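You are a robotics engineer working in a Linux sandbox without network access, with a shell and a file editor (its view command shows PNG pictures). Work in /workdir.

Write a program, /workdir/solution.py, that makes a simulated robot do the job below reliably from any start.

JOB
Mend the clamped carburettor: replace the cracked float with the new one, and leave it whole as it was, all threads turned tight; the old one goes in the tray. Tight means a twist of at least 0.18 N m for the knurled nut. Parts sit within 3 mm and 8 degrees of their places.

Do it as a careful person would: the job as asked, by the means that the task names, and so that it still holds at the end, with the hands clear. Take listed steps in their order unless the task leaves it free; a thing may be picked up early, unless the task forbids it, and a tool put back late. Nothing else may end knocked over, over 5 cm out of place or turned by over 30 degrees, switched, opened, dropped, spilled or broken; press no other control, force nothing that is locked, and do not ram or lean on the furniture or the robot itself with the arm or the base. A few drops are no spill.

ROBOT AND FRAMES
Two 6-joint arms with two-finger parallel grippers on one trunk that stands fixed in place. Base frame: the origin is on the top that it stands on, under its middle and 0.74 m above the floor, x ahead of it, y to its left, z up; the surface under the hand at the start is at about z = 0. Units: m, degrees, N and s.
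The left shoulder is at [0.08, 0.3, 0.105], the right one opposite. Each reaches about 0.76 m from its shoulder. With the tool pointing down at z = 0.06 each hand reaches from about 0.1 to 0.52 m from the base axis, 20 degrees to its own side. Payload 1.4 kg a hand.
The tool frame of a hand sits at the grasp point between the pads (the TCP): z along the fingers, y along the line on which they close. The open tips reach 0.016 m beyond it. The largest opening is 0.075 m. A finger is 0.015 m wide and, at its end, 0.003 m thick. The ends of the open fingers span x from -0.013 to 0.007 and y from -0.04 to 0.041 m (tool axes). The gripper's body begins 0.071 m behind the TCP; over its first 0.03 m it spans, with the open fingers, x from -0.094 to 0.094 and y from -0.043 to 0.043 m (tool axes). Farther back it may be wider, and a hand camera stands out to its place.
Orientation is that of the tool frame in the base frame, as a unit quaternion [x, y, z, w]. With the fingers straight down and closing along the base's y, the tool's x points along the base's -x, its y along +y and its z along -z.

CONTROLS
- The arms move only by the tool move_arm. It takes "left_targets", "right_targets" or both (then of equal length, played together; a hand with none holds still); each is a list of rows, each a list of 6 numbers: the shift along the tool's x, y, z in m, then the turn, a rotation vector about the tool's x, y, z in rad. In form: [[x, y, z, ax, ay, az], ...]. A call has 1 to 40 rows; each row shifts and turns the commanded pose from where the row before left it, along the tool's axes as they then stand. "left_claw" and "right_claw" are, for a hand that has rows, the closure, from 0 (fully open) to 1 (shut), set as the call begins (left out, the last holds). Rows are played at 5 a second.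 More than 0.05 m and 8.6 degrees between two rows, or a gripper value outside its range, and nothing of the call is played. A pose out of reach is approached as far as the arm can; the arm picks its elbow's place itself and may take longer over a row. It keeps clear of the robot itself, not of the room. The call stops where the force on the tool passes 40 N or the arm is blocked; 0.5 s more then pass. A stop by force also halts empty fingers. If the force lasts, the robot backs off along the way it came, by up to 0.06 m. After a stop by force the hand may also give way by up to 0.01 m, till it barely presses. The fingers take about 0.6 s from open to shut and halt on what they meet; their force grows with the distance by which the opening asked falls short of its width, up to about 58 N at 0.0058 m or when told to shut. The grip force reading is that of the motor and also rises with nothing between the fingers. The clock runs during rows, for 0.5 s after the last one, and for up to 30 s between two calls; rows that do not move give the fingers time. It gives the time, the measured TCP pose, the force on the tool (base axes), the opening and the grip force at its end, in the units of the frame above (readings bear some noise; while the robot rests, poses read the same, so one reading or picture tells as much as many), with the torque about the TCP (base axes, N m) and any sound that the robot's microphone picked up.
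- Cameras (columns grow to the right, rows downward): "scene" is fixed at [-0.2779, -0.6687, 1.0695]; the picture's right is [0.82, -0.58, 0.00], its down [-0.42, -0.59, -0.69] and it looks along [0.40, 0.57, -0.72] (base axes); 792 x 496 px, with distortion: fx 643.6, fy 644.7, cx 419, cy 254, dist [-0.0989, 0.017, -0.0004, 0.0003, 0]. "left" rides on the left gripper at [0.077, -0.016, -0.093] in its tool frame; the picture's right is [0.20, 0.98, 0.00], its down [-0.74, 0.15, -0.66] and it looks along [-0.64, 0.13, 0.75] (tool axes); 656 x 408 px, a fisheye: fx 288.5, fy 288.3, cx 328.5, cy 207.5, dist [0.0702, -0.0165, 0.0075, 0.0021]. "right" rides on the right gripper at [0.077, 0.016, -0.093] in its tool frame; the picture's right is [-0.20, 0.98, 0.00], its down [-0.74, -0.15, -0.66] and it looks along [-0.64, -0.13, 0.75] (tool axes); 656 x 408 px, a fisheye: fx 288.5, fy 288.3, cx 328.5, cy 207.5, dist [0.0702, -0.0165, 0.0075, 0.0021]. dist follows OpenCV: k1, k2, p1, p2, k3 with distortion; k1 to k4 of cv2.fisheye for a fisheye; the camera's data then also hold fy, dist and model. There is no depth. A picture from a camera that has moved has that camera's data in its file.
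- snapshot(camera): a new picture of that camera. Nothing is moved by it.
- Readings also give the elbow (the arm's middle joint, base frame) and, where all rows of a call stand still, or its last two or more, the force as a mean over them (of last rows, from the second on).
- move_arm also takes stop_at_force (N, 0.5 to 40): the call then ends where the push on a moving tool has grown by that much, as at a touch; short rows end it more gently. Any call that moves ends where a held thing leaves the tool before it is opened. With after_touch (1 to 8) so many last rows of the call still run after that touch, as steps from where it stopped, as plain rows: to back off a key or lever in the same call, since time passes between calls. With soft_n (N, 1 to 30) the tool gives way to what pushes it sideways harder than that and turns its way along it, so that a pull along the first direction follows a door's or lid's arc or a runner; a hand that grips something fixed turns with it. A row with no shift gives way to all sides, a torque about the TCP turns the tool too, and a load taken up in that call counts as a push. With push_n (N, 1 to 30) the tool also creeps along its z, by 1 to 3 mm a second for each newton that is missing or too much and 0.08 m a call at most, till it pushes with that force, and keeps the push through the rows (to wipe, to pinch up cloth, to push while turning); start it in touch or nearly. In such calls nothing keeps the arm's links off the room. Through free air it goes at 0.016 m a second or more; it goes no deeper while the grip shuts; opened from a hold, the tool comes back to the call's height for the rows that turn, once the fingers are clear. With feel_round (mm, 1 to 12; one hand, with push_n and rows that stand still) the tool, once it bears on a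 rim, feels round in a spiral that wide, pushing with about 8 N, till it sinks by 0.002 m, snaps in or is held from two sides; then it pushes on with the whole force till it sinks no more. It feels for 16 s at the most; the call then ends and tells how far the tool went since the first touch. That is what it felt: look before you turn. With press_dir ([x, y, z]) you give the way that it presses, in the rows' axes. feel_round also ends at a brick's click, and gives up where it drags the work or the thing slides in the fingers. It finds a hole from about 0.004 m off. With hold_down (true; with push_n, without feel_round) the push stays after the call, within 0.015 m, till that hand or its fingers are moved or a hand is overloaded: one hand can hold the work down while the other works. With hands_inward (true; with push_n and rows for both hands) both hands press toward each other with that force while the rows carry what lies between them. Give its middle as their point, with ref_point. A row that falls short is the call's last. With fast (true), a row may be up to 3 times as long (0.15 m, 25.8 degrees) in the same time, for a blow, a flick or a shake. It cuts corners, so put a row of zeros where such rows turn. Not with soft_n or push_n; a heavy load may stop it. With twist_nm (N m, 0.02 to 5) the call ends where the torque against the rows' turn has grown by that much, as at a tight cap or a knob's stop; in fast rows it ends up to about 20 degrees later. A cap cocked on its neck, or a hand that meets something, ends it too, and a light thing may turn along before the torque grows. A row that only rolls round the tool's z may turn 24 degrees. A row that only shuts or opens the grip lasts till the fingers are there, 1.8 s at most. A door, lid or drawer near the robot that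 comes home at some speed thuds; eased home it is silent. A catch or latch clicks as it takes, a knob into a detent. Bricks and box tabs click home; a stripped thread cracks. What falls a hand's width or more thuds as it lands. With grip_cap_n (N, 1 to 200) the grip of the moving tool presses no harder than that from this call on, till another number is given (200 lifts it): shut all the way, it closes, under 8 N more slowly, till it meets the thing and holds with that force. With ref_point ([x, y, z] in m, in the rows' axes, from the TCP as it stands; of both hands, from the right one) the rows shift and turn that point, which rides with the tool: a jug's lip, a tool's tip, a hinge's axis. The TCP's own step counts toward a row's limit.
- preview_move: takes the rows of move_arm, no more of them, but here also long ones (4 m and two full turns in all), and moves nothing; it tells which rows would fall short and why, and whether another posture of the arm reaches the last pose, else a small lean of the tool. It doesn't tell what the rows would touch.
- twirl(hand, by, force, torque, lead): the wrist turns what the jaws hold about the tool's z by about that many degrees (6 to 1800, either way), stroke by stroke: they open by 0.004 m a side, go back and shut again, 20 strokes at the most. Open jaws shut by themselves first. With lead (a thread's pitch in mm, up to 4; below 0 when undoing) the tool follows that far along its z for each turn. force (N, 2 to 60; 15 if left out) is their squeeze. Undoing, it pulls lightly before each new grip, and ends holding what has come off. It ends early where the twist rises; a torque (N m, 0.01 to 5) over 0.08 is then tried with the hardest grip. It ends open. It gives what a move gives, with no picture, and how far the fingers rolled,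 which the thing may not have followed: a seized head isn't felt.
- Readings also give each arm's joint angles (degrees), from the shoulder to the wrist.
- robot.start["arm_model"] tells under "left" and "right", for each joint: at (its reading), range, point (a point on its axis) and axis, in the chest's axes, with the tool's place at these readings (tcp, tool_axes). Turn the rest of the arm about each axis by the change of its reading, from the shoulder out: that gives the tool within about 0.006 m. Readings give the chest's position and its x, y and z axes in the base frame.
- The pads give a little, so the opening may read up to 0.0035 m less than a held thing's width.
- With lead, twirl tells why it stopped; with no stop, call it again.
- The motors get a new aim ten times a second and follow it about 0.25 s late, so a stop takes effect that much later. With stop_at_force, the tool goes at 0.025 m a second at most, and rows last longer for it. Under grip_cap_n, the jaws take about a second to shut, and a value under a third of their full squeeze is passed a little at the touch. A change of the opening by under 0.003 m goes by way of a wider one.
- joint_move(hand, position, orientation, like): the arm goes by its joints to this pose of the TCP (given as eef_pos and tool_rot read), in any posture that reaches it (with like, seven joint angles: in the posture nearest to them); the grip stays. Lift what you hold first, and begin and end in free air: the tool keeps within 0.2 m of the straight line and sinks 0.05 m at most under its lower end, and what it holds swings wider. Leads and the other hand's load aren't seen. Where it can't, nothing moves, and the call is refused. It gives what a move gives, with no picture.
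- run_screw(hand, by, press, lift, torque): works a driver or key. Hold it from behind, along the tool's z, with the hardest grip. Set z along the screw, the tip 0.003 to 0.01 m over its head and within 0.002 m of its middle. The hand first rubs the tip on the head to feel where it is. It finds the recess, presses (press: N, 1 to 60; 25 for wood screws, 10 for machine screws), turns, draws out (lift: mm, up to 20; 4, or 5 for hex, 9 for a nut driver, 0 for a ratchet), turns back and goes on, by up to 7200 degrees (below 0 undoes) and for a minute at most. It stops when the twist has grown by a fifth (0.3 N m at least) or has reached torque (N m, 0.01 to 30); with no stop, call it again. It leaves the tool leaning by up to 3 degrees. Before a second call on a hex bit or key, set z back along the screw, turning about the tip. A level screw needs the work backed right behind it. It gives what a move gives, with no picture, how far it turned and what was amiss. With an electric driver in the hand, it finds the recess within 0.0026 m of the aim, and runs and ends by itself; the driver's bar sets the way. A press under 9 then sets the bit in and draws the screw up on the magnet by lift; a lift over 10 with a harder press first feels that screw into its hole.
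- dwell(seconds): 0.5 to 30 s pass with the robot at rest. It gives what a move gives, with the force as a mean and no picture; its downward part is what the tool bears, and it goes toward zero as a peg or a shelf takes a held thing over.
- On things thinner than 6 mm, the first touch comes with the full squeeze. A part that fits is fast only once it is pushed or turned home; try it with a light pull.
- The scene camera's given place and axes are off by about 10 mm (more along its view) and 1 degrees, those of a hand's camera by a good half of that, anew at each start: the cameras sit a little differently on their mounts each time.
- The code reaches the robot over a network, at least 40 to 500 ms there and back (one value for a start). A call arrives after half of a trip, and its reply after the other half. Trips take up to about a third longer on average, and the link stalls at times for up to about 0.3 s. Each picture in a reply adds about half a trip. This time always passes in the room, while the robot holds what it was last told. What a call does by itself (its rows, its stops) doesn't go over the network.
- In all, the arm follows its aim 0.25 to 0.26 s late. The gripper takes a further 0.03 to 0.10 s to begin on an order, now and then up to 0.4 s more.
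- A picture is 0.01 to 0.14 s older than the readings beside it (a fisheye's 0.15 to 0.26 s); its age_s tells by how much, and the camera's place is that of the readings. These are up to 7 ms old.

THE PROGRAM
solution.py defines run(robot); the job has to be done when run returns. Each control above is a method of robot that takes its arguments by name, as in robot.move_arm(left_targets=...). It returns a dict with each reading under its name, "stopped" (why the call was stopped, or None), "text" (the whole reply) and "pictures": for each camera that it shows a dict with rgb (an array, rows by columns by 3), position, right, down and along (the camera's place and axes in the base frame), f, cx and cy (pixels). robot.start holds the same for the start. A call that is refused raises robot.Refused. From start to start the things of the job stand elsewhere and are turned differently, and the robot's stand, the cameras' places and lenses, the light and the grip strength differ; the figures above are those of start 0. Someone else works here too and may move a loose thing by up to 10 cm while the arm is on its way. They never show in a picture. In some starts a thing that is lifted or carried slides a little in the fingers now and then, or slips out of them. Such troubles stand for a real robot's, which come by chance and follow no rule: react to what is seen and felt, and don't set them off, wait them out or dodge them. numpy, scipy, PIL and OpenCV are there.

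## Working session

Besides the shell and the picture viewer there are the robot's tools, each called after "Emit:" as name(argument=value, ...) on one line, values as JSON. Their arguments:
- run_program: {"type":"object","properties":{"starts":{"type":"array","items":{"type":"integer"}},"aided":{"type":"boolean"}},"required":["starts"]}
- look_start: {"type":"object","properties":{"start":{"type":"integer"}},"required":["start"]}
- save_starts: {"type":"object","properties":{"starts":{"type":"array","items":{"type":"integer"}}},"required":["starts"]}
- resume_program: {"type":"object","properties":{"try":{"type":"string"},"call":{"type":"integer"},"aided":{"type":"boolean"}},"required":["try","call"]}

Start 0 reads:
time_s: 0.0
left_eef_pos: [0.3093, 0.2927, 0.1281]
left_tool_rot: [-0.004, 1.0, -0.009, 0.009]
left_ft_force: [-0.8, 1.0, 0.4]
left_wrist_torque: [-0.01, 0.0, 0.0]
left_width: 0.0745
left_grip_force: 0.0
left_joint angles: [0.8, 3.6, 0.0, 100.0, 75.4, 89.0, 1.2]
left_elbow: [0.0977, 0.3016, 0.3659]
right_eef_pos: [0.4004, -0.2927, 0.1226]
right_tool_rot: [0.002, 1.0, 0.01, -0.002]
right_ft_force: [0.4, -1.1, 0.3]
right_wrist_torque: [0.0, 0.01, -0.01]
right_width: 0.0749
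right_grip_force: 0.1
right_joint angles: [0.6, 25.6, 0.0, 73.7, 81.0, 88.8, 0.8]
right_elbow: [0.1916, -0.2953, 0.3431]
chest position: [-0.0001, -0.0, 0.105]
chest axes: [[1.0, 0.0, 0.0], [0.0, 1.0, 0.0], [0.0, 0.0, 1.0]]
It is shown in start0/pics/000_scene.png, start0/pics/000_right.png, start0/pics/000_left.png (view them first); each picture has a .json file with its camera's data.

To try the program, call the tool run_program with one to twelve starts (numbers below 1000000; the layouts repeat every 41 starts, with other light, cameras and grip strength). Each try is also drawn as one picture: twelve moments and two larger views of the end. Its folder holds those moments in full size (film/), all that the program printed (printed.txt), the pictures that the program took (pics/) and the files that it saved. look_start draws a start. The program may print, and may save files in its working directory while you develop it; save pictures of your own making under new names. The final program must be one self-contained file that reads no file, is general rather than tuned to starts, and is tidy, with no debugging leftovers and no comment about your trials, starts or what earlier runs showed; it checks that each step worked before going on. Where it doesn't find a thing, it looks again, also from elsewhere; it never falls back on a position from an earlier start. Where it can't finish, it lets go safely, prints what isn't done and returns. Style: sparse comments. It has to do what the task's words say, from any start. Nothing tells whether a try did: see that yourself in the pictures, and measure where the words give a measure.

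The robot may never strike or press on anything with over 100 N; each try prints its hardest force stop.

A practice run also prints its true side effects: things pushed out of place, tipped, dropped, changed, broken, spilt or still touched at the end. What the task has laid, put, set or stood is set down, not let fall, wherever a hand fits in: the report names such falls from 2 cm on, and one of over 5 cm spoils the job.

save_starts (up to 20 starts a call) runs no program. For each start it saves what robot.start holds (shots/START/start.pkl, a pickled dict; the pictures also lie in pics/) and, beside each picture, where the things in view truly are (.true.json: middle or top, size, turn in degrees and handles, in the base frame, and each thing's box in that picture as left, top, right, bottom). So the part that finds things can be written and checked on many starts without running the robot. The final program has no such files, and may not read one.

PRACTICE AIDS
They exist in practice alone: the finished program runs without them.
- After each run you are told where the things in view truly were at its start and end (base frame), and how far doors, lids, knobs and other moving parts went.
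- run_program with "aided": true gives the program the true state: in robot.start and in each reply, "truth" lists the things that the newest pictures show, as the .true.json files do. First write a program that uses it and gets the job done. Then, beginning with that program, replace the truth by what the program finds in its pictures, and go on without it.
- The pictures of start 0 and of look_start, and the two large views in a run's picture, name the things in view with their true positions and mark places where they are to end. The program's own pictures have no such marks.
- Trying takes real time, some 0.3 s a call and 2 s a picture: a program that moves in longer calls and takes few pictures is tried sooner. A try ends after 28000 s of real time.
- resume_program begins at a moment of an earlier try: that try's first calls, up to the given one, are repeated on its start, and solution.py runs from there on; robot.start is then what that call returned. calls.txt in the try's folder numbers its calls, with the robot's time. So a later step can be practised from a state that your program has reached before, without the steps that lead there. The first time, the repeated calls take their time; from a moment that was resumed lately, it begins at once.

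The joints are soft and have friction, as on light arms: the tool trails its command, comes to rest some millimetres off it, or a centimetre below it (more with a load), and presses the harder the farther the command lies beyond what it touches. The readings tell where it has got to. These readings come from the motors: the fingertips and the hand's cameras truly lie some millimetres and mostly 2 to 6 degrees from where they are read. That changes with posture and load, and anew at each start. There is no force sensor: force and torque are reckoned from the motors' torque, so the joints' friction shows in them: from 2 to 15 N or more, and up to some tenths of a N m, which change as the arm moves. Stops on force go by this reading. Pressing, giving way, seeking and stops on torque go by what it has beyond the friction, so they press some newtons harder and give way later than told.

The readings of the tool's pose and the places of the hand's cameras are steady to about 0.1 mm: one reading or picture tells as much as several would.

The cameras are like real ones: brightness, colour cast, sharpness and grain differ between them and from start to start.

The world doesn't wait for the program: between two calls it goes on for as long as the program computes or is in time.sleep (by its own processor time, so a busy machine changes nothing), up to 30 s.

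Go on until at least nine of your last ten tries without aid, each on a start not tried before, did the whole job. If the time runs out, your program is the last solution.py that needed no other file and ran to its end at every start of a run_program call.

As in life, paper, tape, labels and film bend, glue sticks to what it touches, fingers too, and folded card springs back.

```bash
cd /workdir; ls -laR . | head -60; for f in start0/pics/*.json; do echo $f; cat $f; echo; done; nproc; free -g; python3 -c "import cv2, scipy, numpy; print(cv2.__version__, scipy.__version__, numpy.__version__)"
```

```text
.:
total 16
drwxr-xr-x  4 agent agent 4096 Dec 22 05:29 .
drwxr-xr-x 22 root  root  4096 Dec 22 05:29 ..
drwxr-xr-x  2 agent agent 4096 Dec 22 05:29 pics
drwxr-xr-x  3 agent agent 4096 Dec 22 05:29 start0

./pics:
total 8
drwxr-xr-x 2 agent agent 4096 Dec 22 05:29 .
drwxr-xr-x 4 agent agent 4096 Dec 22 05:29 ..

./start0:
total 12
drwxr-xr-x 3 agent agent 4096 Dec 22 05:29 .
drwxr-xr-x 4 agent agent 4096 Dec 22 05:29 ..
drwxr-xr-x 2 agent agent 4096 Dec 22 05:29 pics

./start0/pics:
total 1360
drwxr-xr-x 2 agent agent   4096 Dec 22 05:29 .
drwxr-xr-x 3 agent agent   4096 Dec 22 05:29 ..
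-rw-r--r-- 1 agent agent    274 Jan  1  1970 000_left.json
-rw-r--r-- 1 agent agent 356220 Jan  1  1970 000_left.png
-rw-r--r-- 1 agent agent    274 Jan  1  1970 000_right.json
-rw-r--r-- 1 agent agent 390831 Jan  1  1970 000_right.png
-rw-r--r-- 1 agent agent    278 Jan  1  1970 000_scene.json
-rw-r--r-- 1 agent agent 621142 Jan  1  1970 000_scene.png
start0/pics/000_left.json
{"position": [0.2298, 0.2783, 0.2201], "right": [-0.2093, 0.9776, -0.0212], "down": [0.7262, 0.1699, 0.6662], "along": [0.6548, 0.124, -0.7455], "f": 288.5, "cx": 328.5, "cy": 207.5, "fy": 288.3, "dist": [0.0702, -0.0165, 0.0075, 0.0021], "model": "fisheye", "age_s": 0.217}
start0/pics/000_right.json
{"position": [0.3236, -0.2784, 0.2163], "right": [0.2082, 0.9779, 0.0195], "down": [0.7408, -0.1706, 0.6497], "along": [0.6387, -0.1209, -0.76], "f": 288.5, "cx": 328.5, "cy": 207.5, "fy": 288.3, "dist": [0.0702, -0.0165, 0.0075, 0.0021], "model": "fisheye", "age_s": 0.211}
start0/pics/000_scene.json
{"position": [-0.2779, -0.6687, 1.0695], "right": [0.8159, -0.5782, 0.0], "down": [-0.4163, -0.5873, -0.6941], "along": [0.4013, 0.5663, -0.7199], "f": 643.6, "cx": 419.0, "cy": 254.0, "fy": 644.7, "dist": [-0.0989, 0.017, -0.0004, 0.0003, 0], "model": "radial", "age_s": 0.039}
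2
               total        used        free      shared  buff/cache   available
Mem:               3           0           3           0           0           3
Swap:              0           0           0
4.12.0 1.16.1 2.3.5
```

View /workdir/start0/pics/000_scene.png

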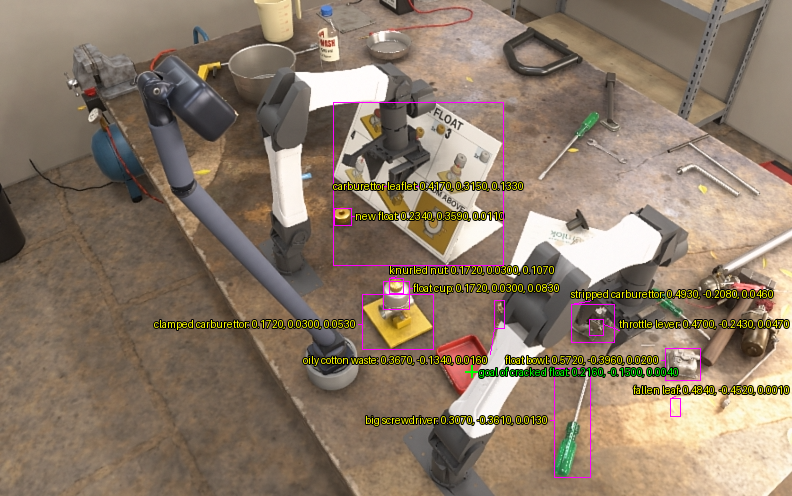

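View /workdir/start0/pics/000_right.png

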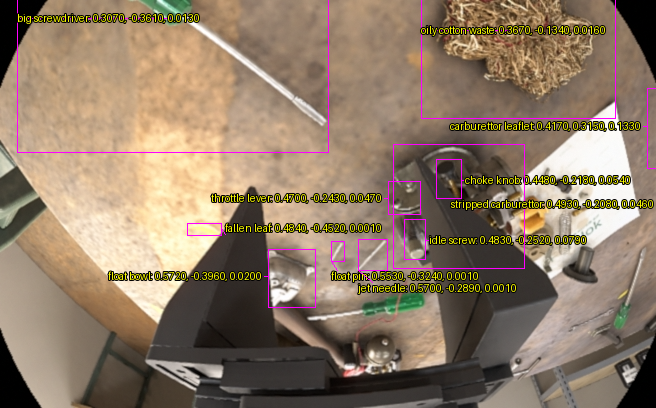

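View /workdir/start0/pics/000_left.png

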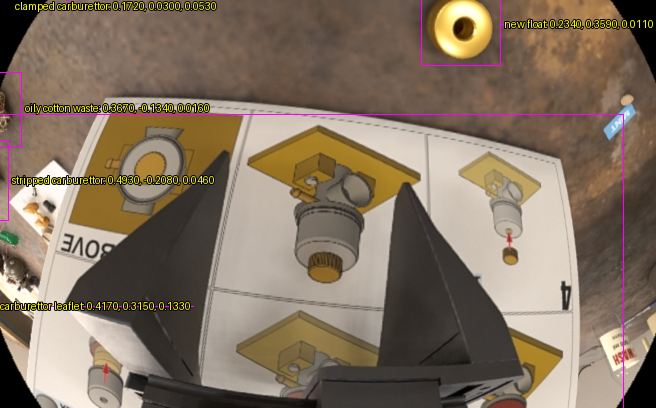

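Emit:
save_starts(starts=[0,1,2,3,4,5,6,7,8,9,10,11,12,13,14,15,16,17,18,19])

```text
shots/0: start.pkl, pics/000_scene.true.json, pics/000_right.true.json, pics/000_left.true.json
shots/1: start.pkl, pics/000_scene.true.json, pics/000_right.true.json, pics/000_left.true.json
shots/2: start.pkl, pics/000_scene.true.json, pics/000_right.true.json, pics/000_left.true.json
shots/3: start.pkl, pics/000_scene.true.json, pics/000_right.true.json, pics/000_left.true.json
shots/4: start.pkl, pics/000_scene.true.json, pics/000_right.true.json, pics/000_left.true.json
shots/5: start.pkl, pics/000_scene.true.json, pics/000_right.true.json, pics/000_left.true.json
shots/6: start.pkl, pics/000_scene.true.json, pics/000_right.true.json, pics/000_left.true.json
shots/7: start.pkl, pics/000_scene.true.json, pics/000_right.true.json, pics/000_left.true.json
shots/8: start.pkl, pics/000_scene.true.json, pics/000_right.true.json, pics/000_left.true.json
shots/9: start.pkl, pics/000_scene.true.json, pics/000_right.true.json, pics/000_left.true.json
shots/10: start.pkl, pics/000_scene.true.json, pics/000_right.true.json, pics/000_left.true.json
shots/11: start.pkl, pics/000_scene.true.json, pics/000_right.true.json, pics/000_left.true.json
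shots/12: start.pkl, pics/000_scene.true.json, pics/000_right.true.json, pics/000_left.true.json
shots/13: start.pkl, pics/000_scene.true.json, pics/000_right.true.json, pics/000_left.true.json
shots/14: start.pkl, pics/000_scene.true.json, pics/000_right.true.json, pics/000_left.true.json
shots/15: start.pkl, pics/000_scene.true.json, pics/000_right.true.json, pics/000_left.true.json
shots/16: start.pkl, pics/000_scene.true.json, pics/000_right.true.json, pics/000_left.true.json
shots/17: start.pkl, pics/000_scene.true.json, pics/000_right.true.json, pics/000_left.true.json
shots/18: start.pkl, pics/000_scene.true.json, pics/000_right.true.json, pics/000_left.true.json
shots/19: start.pkl, pics/000_scene.true.json, pics/000_right.true.json, pics/000_left.true.json
```

Emit:
look_start(start=1)

```text
time_s: 0.0
left_eef_pos: [0.3081, 0.2927, 0.1405]
left_tool_rot: [-0.002, 1.0, -0.01, 0.005]
left_ft_force: [0.1, -0.8, -0.6]
left_wrist_torque: [0.02, 0.03, -0.03]
left_width: 0.0749
left_grip_force: 0.0
left_joint angles: [0.7, 3.8, 0.0, 97.1, 78.5, 88.9, 0.9]
left_elbow: [0.0942, 0.3013, 0.3693]
right_eef_pos: [0.3989, -0.2926, 0.1243]
right_tool_rot: [0.004, 1.0, 0.009, -0.003]
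right_ft_force: [0.6, 0.2, 0.2]
right_wrist_torque: [-0.01, 0.0, 0.0]
right_width: 0.0753
right_grip_force: 0.0
right_joint angles: [0.7, 25.3, 0.0, 73.7, 81.3, 89.0, 1.0]
right_elbow: [0.1904, -0.2979, 0.3466]
chest position: [0.0, -0.0001, 0.105]
chest axes: [[1.0, 0.0, 0.0], [0.0, 1.0, 0.0], [0.0, 0.0, 1.0]]
pictures: runs/002_start1/pics/000_scene.png, runs/002_start1/pics/000_right.png, runs/002_start1/pics/000_left.png
```

Emit:
save_starts(starts=[20,21,22,23,24,25,26,27,28,29,30,31,32,33,34,35,36,37,38,39])

```text
shots/20: start.pkl, pics/000_scene.true.json, pics/000_right.true.json, pics/000_left.true.json
shots/21: start.pkl, pics/000_scene.true.json, pics/000_right.true.json, pics/000_left.true.json
shots/22: start.pkl, pics/000_scene.true.json, pics/000_right.true.json, pics/000_left.true.json
shots/23: start.pkl, pics/000_scene.true.json, pics/000_right.true.json, pics/000_left.true.json
shots/24: start.pkl, pics/000_scene.true.json, pics/000_right.true.json, pics/000_left.true.json
shots/25: start.pkl, pics/000_scene.true.json, pics/000_right.true.json, pics/000_left.true.json
shots/26: start.pkl, pics/000_scene.true.json, pics/000_right.true.json, pics/000_left.true.json
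shots/27: start.pkl, pics/000_scene.true.json, pics/000_right.true.json, pics/000_left.true.json
shots/28: start.pkl, pics/000_scene.true.json, pics/000_right.true.json, pics/000_left.true.json
shots/29: start.pkl, pics/000_scene.true.json, pics/000_right.true.json, pics/000_left.true.json
shots/30: start.pkl, pics/000_scene.true.json, pics/000_right.true.json, pics/000_left.true.json
shots/31: start.pkl, pics/000_scene.true.json, pics/000_right.true.json, pics/000_left.true.json
shots/32: start.pkl, pics/000_scene.true.json, pics/000_right.true.json, pics/000_left.true.json
shots/33: start.pkl, pics/000_scene.true.json, pics/000_right.true.json, pics/000_left.true.json
shots/34: start.pkl, pics/000_scene.true.json, pics/000_right.true.json, pics/000_left.true.json
shots/35: start.pkl, pics/000_scene.true.json, pics/000_right.true.json, pics/000_left.true.json
shots/36: start.pkl, pics/000_scene.true.json, pics/000_right.true.json, pics/000_left.true.json
shots/37: start.pkl, pics/000_scene.true.json, pics/000_right.true.json, pics/000_left.true.json
shots/38: start.pkl, pics/000_scene.true.json, pics/000_right.true.json, pics/000_left.true.json
shots/39: start.pkl, pics/000_scene.true.json, pics/000_right.true.json, pics/000_left.true.json
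```

```bash
cd /workdir; ls shots/0 shots/0/pics; cat shots/0/pics/000_scene.true.json; echo; python3 -c "
import pickle
d=pickle.load(open('shots/0/start.pkl','rb'))
for k,v in d.items():
    if k=='pictures':
        for c,p in v.items(): print(c,{a:(b if a!='rgb' else b.shape) for a,b in p.items()})
    else: print(k,repr(v))
"
```

```text
shots/0:
pics
start.pkl

shots/0/pics:
000_left.json
000_left.png
000_left.true.json
000_right.json
000_right.png
000_right.true.json
000_scene.json
000_scene.png
000_scene.true.json
{"time_s": 0.0, "things": [{"name": "clamped carburettor", "centre": [0.172, 0.03, 0.053], "size": [0.12, 0.1, 0.106], "yaw": -94.0, "tilt": 0, "foot_top_z": [0.0, 0.106], "box": [362, 294, 433, 349]}, {"name": "new float", "centre": [0.234, 0.359, 0.011], "size": [0.041, 0.041, 0.022], "yaw": -141.0, "tilt": 0, "foot_top_z": [0.0, 0.022], "box": [334, 208, 351, 225]}, {"name": "float cup", "centre": [0.172, 0.03, 0.083], "size": [0.052, 0.052, 0.034], "yaw": -94.0, "tilt": 0, "foot_top_z": [0.066, 0.1], "box": [383, 281, 409, 309]}, {"name": "knurled nut", "centre": [0.172, 0.03, 0.107], "size": [0.026, 0.026, 0.015], "yaw": -94.0, "tilt": 0, "foot_top_z": [0.099, 0.115], "box": [389, 278, 403, 293]}, {"name": "scrap", "top": [0.216, -0.15, 0.004], "size": [0.104, 0.084], "yaw": -100.0}, {"name": "idle screw", "centre": [0.483, -0.252, 0.079], "handles": [[0.483, -0.252, 0.084]], "moves": "turns", "axis": [0.0, 0.0, -1.0], "pivot": [0.483, -0.252, 0.07], "now": 180.0, "shut_open": [0.0, 540.0]}, {"name": "choke knob", "centre": [0.448, -0.218, 0.054], "handles": [[0.443, -0.22, 0.054]], "moves": "slides", "axis": [-0.94, -0.34, 0.0], "now": 0.0, "shut_open": [0.0, 0.013]}, {"name": "carburettor leaflet", "centre": [0.417, 0.315, 0.133], "size": [0.42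, 0.193, 0.265], "yaw": -83.0, "tilt": 0, "foot_top_z": [0.0, 0.265], "box": [333, 102, 503, 265]}, {"name": "throttle lever", "centre": [0.47, -0.243, 0.047], "handles": [[0.466, -0.252, 0.058]], "moves": "turns", "axis": [-0.94, -0.34, 0.0], "pivot": [0.5, -0.229, 0.044], "now": -0.0, "shut_open": [0.0, 75.0], "box": [589, 319, 603, 335]}, {"name": "stripped carburettor", "centre": [0.493, -0.208, 0.046], "size": [0.102, 0.088, 0.091], "yaw": -70.0, "tilt": 0, "foot_top_z": [0.0, 0.091], "box": [571, 304, 614, 342]}, {"name": "oily cotton waste", "centre": [0.367, -0.134, 0.016], "corners": [[0.412, -0.12, 0.008], [0.368, -0.072, 0.02], [0.335, -0.184, 0.01], [0.362, -0.196, 0.014]], "top_z": 0.039, "box": [494, 300, 504, 328]}, {"name": "float pin", "centre": [0.553, -0.324, 0.001], "size": [0.03, 0.003, 0.003], "yaw": -37.0, "tilt": 0, "foot_top_z": [0.0, 0.003]}, {"name": "jet needle", "centre": [0.57, -0.289, 0.001], "size": [0.056, 0.003, 0.003], "yaw": -44.0, "tilt": 1, "foot_top_z": [-0.001, 0.003]}, {"name": "big screwdriver", "centre": [0.307, -0.361, 0.013], "size": [0.236, 0.03, 0.026], "yaw": 33.0, "tilt": 0, "foot_top_z": [0.0, 0.026], "box": [554, 368, 590, 477]}, {"name": "fallen leaf", "centre": [0.484, -0.452, 0.001], "size": [0.038, 0.013, 0.002], "yaw": -120.0, "tilt": 0, "foot_top_z": [0.0, 0.002], "box": [670, 398, 680, 416]}, {"name": "float bowl", "centre": [0.572, -0.396, 0.02], "size": [0.061, 0.059, 0.04], "yaw": -48.0, "tilt": 0, "foot_top_z": [0.0, 0.04], "box": [665, 348, 700, 380]}]}
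stopped None
text 'time_s: 0.0\nleft_eef_pos: [0.3093, 0.2927, 0.1281]\nleft_tool_rot: [-0.004, 1.0, -0.009, 0.009]\nleft_ft_force: [-0.8, 1.0, 0.4]\nleft_wrist_torque: [-0.01, 0.0, 0.0]\nleft_width: 0.0745\nleft_grip_force: 0.0\nleft_joint angles: [0.8, 3.6, 0.0, 100.0, 75.4, 89.0, 1.2]\nleft_elbow: [0.0977, 0.3016, 0.3659]\nright_eef_pos: [0.4004, -0.2927, 0.1226]\nright_tool_rot: [0.002, 1.0, 0.01, -0.002]\nright_ft_force: [0.4, -1.1, 0.3]\nright_wrist_torque: [0.0, 0.01, -0.01]\nright_width: 0.0749\nright_grip_force: 0.1\nright_joint angles: [0.6, 25.6, 0.0, 73.7, 81.0, 88.8, 0.8]\nright_elbow: [0.1916, -0.2953, 0.3431]\nchest position: [-0.0001, -0.0, 0.105]\nchest axes: [[1.0, 0.0, 0.0], [0.0, 1.0, 0.0], [0.0, 0.0, 1.0]]'
time_s 0.0
left_eef_pos [0.3093, 0.2927, 0.1281]
left_tool_rot [-0.004, 1.0, -0.009, 0.009]
left_ft_force [-0.8, 1.0, 0.4]
left_wrist_torque [-0.01, 0.0, 0.0]
left_width 0.0745
left_grip_force 0.0
left_joint angles [0.8, 3.6, 0.0, 100.0, 75.4, 89.0, 1.2]
left_elbow [0.0977, 0.3016, 0.3659]
right_eef_pos [0.4004, -0.2927, 0.1226]
right_tool_rot [0.002, 1.0, 0.01, -0.002]
right_ft_force [0.4, -1.1, 0.3]
right_wrist_torque [0.0, 0.01, -0.01]
right_width 0.0749
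right_grip_force 0.1
right_joint angles [0.6, 25.6, 0.0, 73.7, 81.0, 88.8, 0.8]
right_elbow [0.1916, -0.2953, 0.3431]
chest position [-0.0001, -0.0, 0.105]
chest axes [[1.0, 0.0, 0.0], [0.0, 1.0, 0.0], [0.0, 0.0, 1.0]]
scene {'position': array([-0.2779, -0.6687,  1.0695]), 'right': array([ 0.8159, -0.5782,  0.    ]), 'down': array([-0.4163, -0.5873, -0.6941]), 'along': array([ 0.4013,  0.5663, -0.7199]), 'f': 643.6, 'cx': 419.0, 'cy': 254.0, 'fy': 644.7, 'dist': array([-0.0989,  0.017 , -0.0004,  0.0003,  0.    ]), 'model': 'radial', 'age_s': 0.039, 'rgb': (496, 792, 3)}
right {'position': array([ 0.3236, -0.2784,  0.2163]), 'right': array([0.2082, 0.9779, 0.0195]), 'down': array([ 0.7408, -0.1706,  0.6497]), 'along': array([ 0.6387, -0.1209, -0.76  ]), 'f': 288.5, 'cx': 328.5, 'cy': 207.5, 'fy': 288.3, 'dist': array([ 0.0702, -0.0165,  0.0075,  0.0021]), 'model': 'fisheye', 'age_s': 0.211, 'rgb': (408, 656, 3)}
left {'position': array([0.2298, 0.2783, 0.2201]), 'right': array([-0.2093,  0.9776, -0.0212]), 'down': array([0.7262, 0.1699, 0.6662]), 'along': array([ 0.6548,  0.124 , -0.7455]), 'f': 288.5, 'cx': 328.5, 'cy': 207.5, 'fy': 288.3, 'dist': array([ 0.0702, -0.0165,  0.0075,  0.0021]), 'model': 'fisheye', 'age_s': 0.217, 'rgb': (408, 656, 3)}
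arm_model {'left': {'at': [0.76, 3.65, 0.0, 99.99, 75.38, 88.95, 1.21], 'range': [[-148.0, 173.0], [-88.0, 118.0], [0.0, 0.0], [2.0, 175.0], [-88.0, 88.0], [2.0, 178.0], [-118.0, 118.0]], 'point': [[0.06, 0.3, -0.0409], [0.08, 0.2997, 0.0], [0.08, 0.2997, 0.0], [0.0968, 0.2995, 0.2635], [0.349, 0.2962, 0.264], [0.3898, 0.2956, 0.1907], [0.3509, 0.2955, 0.1548]], 'axis': [[0.0, 0.0, -1.0], [0.0132, 0.9999, 0.0], [0.0, 0.0, 0.0], [0.0132, 0.9999, 0.0], [0.0132, 0.9999, 0.0], [0.9998, -0.0132, 0.0171], [-0.0168, 0.0185, 0.9997]], 'slides': [False, False, False, False, False, False, False], 'tcp': [0.3091, 0.2927, 0.0231], 'tool_axes': [[-0.9998, -0.008, -0.0167], [-0.0077, 0.9998, -0.0186], [0.0168, -0.0185, -0.9997]]}, 'right': {'at': [0.56, 25.64, 0.0, 73.69, 80.96, 88.84, 0.8], 'range': [[-148.0, 173.0], [-88.0, 118.0], [0.0, 0.0], [2.0, 175.0], [-88.0, 88.0], [2.0, 178.0], [-118.0, 118.0]], 'point': [[0.06, -0.3, -0.0409], [0.08, -0.2998, 0.0], [0.08, -0.2998, 0.0], [0.1942, -0.2987, 0.238], [0.4457, -0.2962, 0.2575], [0.4848, -0.2959, 0.1833], [0.4451, -0.2955, 0.1482]], 'axis': [[0.0, 0.0, 1.0], [-0.0098, 1.0, 0.0], [0.0, 0.0, 0.0], [-0.0098, 1.0, 0.0], [-0.0098, 1.0, 0.0], [-0.9999, -0.0098, 0.005], [-0.0052, 0.0203, -0.9998]], 'slides': [False, False, False, False, False, False, False], 'tcp': [0.4005, -0.2927, 0.0175], 'tool_axes': [[-1.0, 0.0042, 0.0053], [0.0043, 0.9998, 0.0202], [-0.0052, 0.0203, -0.9998]]}}
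```

View /workdir/runs/002_start1/pics/000_scene.png

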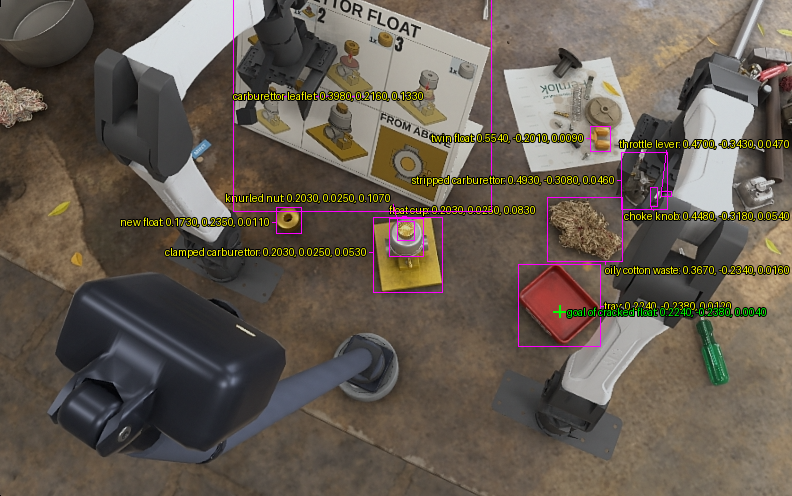

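Emit:
save_starts(starts=[40,41,42,43,44,45,46,47,48,49,50,51,52,53,54,55,56,57,58,59])

```text
shots/40: start.pkl, pics/000_scene.true.json, pics/000_right.true.json, pics/000_left.true.json
shots/41: start.pkl, pics/000_scene.true.json, pics/000_right.true.json, pics/000_left.true.json
shots/42: start.pkl, pics/000_scene.true.json, pics/000_right.true.json, pics/000_left.true.json
shots/43: start.pkl, pics/000_scene.true.json, pics/000_right.true.json, pics/000_left.true.json
shots/44: start.pkl, pics/000_scene.true.json, pics/000_right.true.json, pics/000_left.true.json
shots/45: start.pkl, pics/000_scene.true.json, pics/000_right.true.json, pics/000_left.true.json
shots/46: start.pkl, pics/000_scene.true.json, pics/000_right.true.json, pics/000_left.true.json
shots/47: start.pkl, pics/000_scene.true.json, pics/000_right.true.json, pics/000_left.true.json
shots/48: start.pkl, pics/000_scene.true.json, pics/000_right.true.json, pics/000_left.true.json
shots/49: start.pkl, pics/000_scene.true.json, pics/000_right.true.json, pics/000_left.true.json
shots/50: start.pkl, pics/000_scene.true.json, pics/000_right.true.json, pics/000_left.true.json
shots/51: start.pkl, pics/000_scene.true.json, pics/000_right.true.json, pics/000_left.true.json
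shots/52: start.pkl, pics/000_scene.true.json, pics/000_right.true.json, pics/000_left.true.json
shots/53: start.pkl, pics/000_scene.true.json, pics/000_right.true.json, pics/000_left.true.json
shots/54: start.pkl, pics/000_scene.true.json, pics/000_right.true.json, pics/000_left.true.json
shots/55: start.pkl, pics/000_scene.true.json, pics/000_right.true.json, pics/000_left.true.json
shots/56: start.pkl, pics/000_scene.true.json, pics/000_right.true.json, pics/000_left.true.json
shots/57: start.pkl, pics/000_scene.true.json, pics/000_right.true.json, pics/000_left.true.json
shots/58: start.pkl, pics/000_scene.true.json, pics/000_right.true.json, pics/000_left.true.json
shots/59: start.pkl, pics/000_scene.true.json, pics/000_right.true.json, pics/000_left.true.json
```

```bash
cd /workdir; cat > summ.py <<'E'
import pickle, json, numpy as np, glob
names=set()
for s in range(60):
    d=pickle.load(open(f'shots/{s}/start.pkl','rb'))
    T={}
    for c in ['scene','left','right']:
        for t in json.load(open(f'shots/{s}/pics/000_{c}.true.json'))['things']:
            T.setdefault(t['name'],t); names.add(t['name'])
    g=lambda n:(T[n].get('centre') or T[n].get('top'))[:2]+[T[n].get('yaw')] if n in T else None
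    print(s,'carb',g('clamped carburettor'),'new',g('new float'),'scrap',g('scrap'),'leaf',g('carburettor leaflet'),'cam',np.round(d['pictures']['scene']['position'],2), d['pictures']['scene']['rgb'].shape[:2], round(d['pictures']['scene']['f']))
print(names)
E
python3 summ.py
python3 - <<'E'
import cv2, numpy as np
for k in range(3):
    ims=[cv2.resize(cv2.imread(f'/workdir/shots/{s}/pics/000_scene.png'),(528,330),interpolation=cv2.INTER_AREA) for s in range(k*12,k*12+12)]
    for i,im in enumerate(ims): cv2.putText(im,str(k*12+i),(5,25),0,0.8,(0,255,255),2)
    cv2.imwrite(f'/workdir/pics/m{k}.png',np.vstack([np.hstack(ims[i*3:i*3+3]) for i in range(4)]))
E
```

```text
0 carb [0.172, 0.03, -94.0] new [0.234, 0.359, -141.0] scrap [0.216, -0.15, -100.0] leaf [0.417, 0.315, -83.0] cam [-0.28 -0.67  1.07] (496, 792) 644
1 carb [0.203, 0.025, -147.0] new [0.173, 0.235, -52.0] scrap [0.224, -0.238, -115.0] leaf [0.398, 0.216, -91.0] cam [-0.12 -0.14  0.97] (496, 792) 613
2 carb [0.151, 0.01, -87.0] new [0.38, -0.062, 155.0] scrap [0.23, -0.157, -107.0] leaf [0.428, 0.267, -91.0] cam [-0.25 -0.5   0.73] (496, 792) 644
3 carb [0.168, 0.059, -112.0] new [0.173, 0.198, 138.0] scrap None leaf [0.409, 0.324, -105.0] cam [0.18 0.97 0.4 ] (496, 792) 644
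4 carb [0.091, 0.12, -102.0] new [0.22, 0.251, -149.0] scrap [0.229, -0.063, -80.0] leaf [0.413, 0.358, -74.0] cam [-0.14 -0.33  1.36] (496, 792) 644
5 carb [0.129, -0.035, -86.0] new [0.243, 0.088, -123.0] scrap [0.214, -0.211, -70.0] leaf [0.417, 0.214, -96.0] cam [-0.24  0.13  1.34] (496, 792) 644
6 carb [0.15, 0.038, -136.0] new [0.323, 0.087, 27.0] scrap [0.174, -0.133, -89.0] leaf [0.412, 0.364, -101.0] cam [-0.21  0.84  0.63] (496, 792) 644
7 carb [0.225, 0.005, -102.0] new [0.289, 0.132, 62.0] scrap [0.175, -0.202, -87.0] leaf [0.43, 0.22, -90.0] cam [-0.14 -0.41  0.85] (496, 792) 603
8 carb [0.164, 0.067, -64.0] new [0.175, 0.232, -14.0] scrap [0.159, -0.163, -60.0] leaf None cam [-0.36 -0.68  1.02] (496, 792) 644
9 carb [0.245, -0.118, -111.0] new [0.247, 0.017, 33.0] scrap [0.226, -0.334, -86.0] leaf None cam [-0.11  0.04  0.97] (496, 792) 644
10 carb [0.232, 0.008, -48.0] new [0.246, 0.175, -38.0] scrap None leaf [0.426, 0.242, -91.0] cam [-0.14 -0.54  0.73] (496, 792) 644
11 carb [0.216, -0.099, -96.0] new [0.254, 0.031, 79.0] scrap [0.223, -0.254, -118.0] leaf [0.432, 0.189, -93.0] cam [-0.28  0.51  1.16] (496, 792) 644
12 carb [0.165, 0.037, -73.0] new [0.211, 0.186, 2.0] scrap [0.184, -0.108, -87.0] leaf [0.426, 0.331, -88.0] cam [-0.48 -0.65  0.97] (496, 792) 644
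13 carb [0.196, 0.029, -87.0] new [0.25, 0.194, -64.0] scrap [0.185, -0.203, -63.0] leaf [0.42, 0.243, -88.0] cam [-0.32 -0.46  0.68] (496, 792) 644
14 carb [0.155, 0.014, -25.0] new [0.221, 0.167, 146.0] scrap [0.21, -0.201, -110.0] leaf [0.435, 0.254, -79.0] cam [-0.11 -0.17  0.98] (496, 792) 560
15 carb [0.223, -0.033, -62.0] new [0.244, 0.164, 21.0] scrap [0.183, -0.216, -65.0] leaf [0.434, 0.255, -95.0] cam [-0.23  0.22  1.33] (496, 792) 644
16 carb [0.183, 0.002, -93.0] new [0.152, 0.141, 72.0] scrap [0.166, -0.155, -99.0] leaf None cam [-0.19 -0.57  0.69] (496, 792) 644
17 carb [0.24, -0.012, -82.0] new [0.221, 0.247, 18.0] scrap [0.183, -0.233, -82.0] leaf [0.433, 0.23, -86.0] cam [-0.2   0.15  1.33] (496, 792) 644
18 carb [0.2, 0.003, -119.0] new [0.193, 0.191, 85.0] scrap None leaf [0.42, 0.222, -86.0] cam [-0.43 -0.73  0.88] (496, 792) 644
19 carb [0.249, 0.025, -88.0] new [0.21, 0.14, 69.0] scrap [0.178, -0.12, -100.0] leaf [0.416, 0.369, -75.0] cam [-0.13 -0.2   1.37] (496, 792) 644
20 carb [0.146, 0.043, -58.0] new [0.248, 0.197, -26.0] scrap [0.178, -0.145, -84.0] leaf [0.429, 0.351, -89.0] cam [-0.21  0.16  1.03] (496, 792) 644
21 carb [0.237, 0.001, -34.0] new [0.248, 0.183, 167.0] scrap [0.229, -0.24, -90.0] leaf [0.432, 0.236, -90.0] cam [-0.11 -0.36  0.86] (496, 792) 546
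22 carb [0.189, -0.011, -74.0] new [0.197, 0.208, 38.0] scrap [0.215, -0.232, -85.0] leaf [0.434, 0.242, -83.0] cam [-0.1  -0.17  0.97] (496, 792) 551
23 carb [0.191, 0.149, -73.0] new [0.203, -0.031, -177.0] scrap [0.202, -0.196, -98.0] leaf [0.414, 0.128, -88.0] cam [-0.1  -0.13  0.95] (496, 792) 571
24 carb [0.207, -0.067, -34.0] new [0.253, 0.1, 75.0] scrap [0.213, -0.241, -75.0] leaf [0.428, 0.164, -85.0] cam [-0.15  0.    0.94] (496, 792) 644
25 carb [0.155, -0.145, -92.0] new [0.191, -0.008, 48.0] scrap [0.332, -0.194, 143.0] leaf [0.405, 0.166, -90.0] cam [-0.11  0.01  1.  ] (496, 792) 644
26 carb [0.184, 0.084, -91.0] new [0.176, 0.224, 47.0] scrap [0.235, -0.081, 86.0] leaf [0.372, 0.32, -84.0] cam [-0.09 -0.62  0.67] (496, 792) 644
27 carb [0.107, 0.143, -77.0] new [0.322, 0.04, -35.0] scrap [0.227, -0.158, -63.0] leaf [0.379, 0.312, -88.0] cam [-0.24 -0.45  0.83] (496, 792) 644
28 carb [0.123, 0.116, -67.0] new [0.284, 0.206, -127.0] scrap [0.287, -0.011, 6.0] leaf [0.431, 0.331, -89.0] cam [-0.55 -0.75  0.83] (496, 792) 644
29 carb [0.203, -0.036, -116.0] new [0.244, 0.274, -76.0] scrap [0.2, -0.221, -80.0] leaf [0.418, 0.238, -88.0] cam [-0.19 -0.35  0.85] (496, 792) 577
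30 carb [0.163, 0.093, -109.0] new [0.274, 0.069, -179.0] scrap [0.182, -0.131, -102.0] leaf [0.42, 0.32, -89.0] cam [-0.37 -0.43  0.7 ] (496, 792) 644
31 carb [0.235, -0.012, -69.0] new [0.209, 0.153, -27.0] scrap None leaf [0.427, 0.216, -89.0] cam [-0.1  -0.45  0.83] (496, 792) 576
32 carb [0.22, 0.013, -74.0] new [0.172, 0.251, 132.0] scrap [0.171, -0.241, -94.0] leaf [0.433, 0.266, -96.0] cam [-0.1   0.09  1.03] (496, 792) 644
33 carb [0.218, 0.063, -103.0] new [0.185, 0.211, 118.0] scrap [0.194, -0.137, -85.0] leaf [0.42, 0.345, -89.0] cam [-0.09  0.22  1.05] (496, 792) 644
34 carb [0.169, 0.028, -124.0] new [0.254, 0.196, -94.0] scrap [0.194, -0.213, -72.0] leaf [0.431, 0.224, -82.0] cam [-0.04 -0.12  1.  ] (496, 792) 540
35 carb [0.091, 0.145, -98.0] new [0.196, 0.103, 135.0] scrap [0.247, -0.124, -175.0] leaf [0.411, 0.254, -91.0] cam [-0.34 -0.49  0.72] (496, 792) 644
36 carb [0.21, 0.124, -137.0] new [0.228, -0.003, -134.0] scrap [0.213, -0.138, -55.0] leaf [0.414, 0.369, -87.0] cam [-0.24  0.06  1.37] (496, 792) 644
37 carb [0.139, 0.115, -108.0] new [0.235, -0.011, -28.0] scrap [0.18, -0.136, -89.0] leaf [0.373, 0.312, -88.0] cam [-0.5  -0.67  0.95] (496, 792) 644
38 carb [0.159, 0.072, -74.0] new [0.281, 0.308, 149.0] scrap [0.179, -0.129, -120.0] leaf [0.429, 0.325, -90.0] cam [-0.3  -0.44  0.75] (496, 792) 644
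39 carb [0.132, 0.159, -157.0] new [0.254, 0.181, -31.0] scrap [0.198, -0.109, -77.0] leaf [0.43, 0.337, -92.0] cam [-0.12  0.18  1.06] (496, 792) 608
40 carb [0.217, 0.026, -105.0] new [0.264, 0.228, -44.0] scrap [0.215, -0.188, -101.0] leaf [0.425, 0.213, -96.0] cam [-0.27  0.14  1.29] (496, 792) 644
41 carb [0.172, 0.03, -94.0] new [0.234, 0.359, -141.0] scrap [0.216, -0.15, -100.0] leaf [0.417, 0.315, -83.0] cam [-0.15 -0.56  0.71] (496, 792) 644
42 carb [0.203, 0.025, -147.0] new [0.173, 0.235, -52.0] scrap None leaf [0.398, 0.216, -91.0] cam [-0.36 -0.45  0.66] (496, 792) 644
43 carb [0.151, 0.01, -87.0] new [0.38, -0.062, 155.0] scrap [0.23, -0.157, -107.0] leaf [0.428, 0.267, -91.0] cam [-0.25  0.07  1.35] (496, 792) 644
44 carb [0.168, 0.059, -112.0] new [0.173, 0.198, 138.0] scrap None leaf [0.409, 0.324, -105.0] cam [0.15 0.93 0.52] (496, 792) 625
45 carb [0.091, 0.12, -102.0] new [0.22, 0.251, -149.0] scrap [0.229, -0.063, -80.0] leaf [0.413, 0.358, -74.0] cam [-0.23 -0.08  1.4 ] (496, 792) 644
46 carb [0.129, -0.035, -86.0] new [0.243, 0.088, -123.0] scrap [0.214, -0.211, -70.0] leaf [0.417, 0.214, -96.0] cam [-0.31 -0.33  0.83] (496, 792) 644
47 carb [0.15, 0.038, -136.0] new [0.323, 0.087, 27.0] scrap [0.174, -0.133, -89.0] leaf [0.412, 0.364, -101.0] cam [-0.33  0.13  1.37] (496, 792) 644
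48 carb [0.225, 0.005, -102.0] new [0.289, 0.132, 62.0] scrap None leaf [0.43, 0.22, -90.0] cam [-0.12 -0.53  0.76] (496, 792) 637
49 carb [0.164, 0.067, -64.0] new [0.175, 0.232, -14.0] scrap [0.159, -0.163, -60.0] leaf None cam [-0.32 -0.49  0.68] (496, 792) 644
50 carb [0.245, -0.118, -111.0] new [0.247, 0.017, 33.0] scrap [0.226, -0.334, -86.0] leaf None cam [-0.4   0.66  0.94] (496, 792) 644
51 carb [0.232, 0.008, -48.0] new [0.246, 0.175, -38.0] scrap [0.185, -0.18, -115.0] leaf [0.426, 0.242, -91.0] cam [-0.21 -0.53  0.7 ] (496, 792) 644
52 carb [0.216, -0.099, -96.0] new [0.254, 0.031, 79.0] scrap [0.223, -0.254, -118.0] leaf [0.432, 0.189, -93.0] cam [-0.08 -0.08  0.98] (496, 792) 632
53 carb [0.165, 0.037, -73.0] new [0.211, 0.186, 2.0] scrap [0.184, -0.108, -87.0] leaf [0.426, 0.331, -88.0] cam [-0.2  -0.46  0.8 ] (496, 792) 644
54 carb [0.196, 0.029, -87.0] new [0.25, 0.194, -64.0] scrap [0.185, -0.203, -63.0] leaf [0.42, 0.243, -88.0] cam [-0.21 -0.2   1.31] (496, 792) 644
55 carb [0.155, 0.014, -25.0] new [0.221, 0.167, 146.0] scrap [0.21, -0.201, -110.0] leaf [0.434, 0.254, -78.0] cam [-0.38  0.47  0.71] (496, 792) 644
56 carb [0.223, -0.033, -62.0] new [0.244, 0.164, 21.0] scrap [0.183, -0.216, -65.0] leaf [0.434, 0.255, -95.0] cam [-0.14  0.21  0.99] (496, 792) 644
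57 carb [0.183, 0.002, -93.0] new [0.152, 0.141, 72.0] scrap [0.166, -0.155, -99.0] leaf None cam [-0.22 -0.35  0.88] (496, 792) 644
58 carb [0.24, -0.012, -82.0] new [0.221, 0.247, 18.0] scrap None leaf [0.433, 0.23, -86.0] cam [-0.26 -0.5   0.69] (496, 792) 644
59 carb [0.2, 0.003, -119.0] new [0.193, 0.191, 85.0] scrap [0.213, -0.255, -89.0] leaf [0.419, 0.222, -86.0] cam [-0.63 -1.12  0.95] (496, 792) 644
{'float pin', 'oily cotton waste', 'float bowl', 'carburettor leaflet', 'jet needle', 'stripped carburettor', 'knurled nut', 'new float', 'choke knob', 'tray', 'idle screw', 'fallen leaf', 'throttle lever', 'pilot jet', 'twin float', 'big screwdriver', 'bowl screw', 'pebble', 'clamped carburettor', 'float cup', 'sweet wrapper', 'plunger nut', 'scrap'}
```

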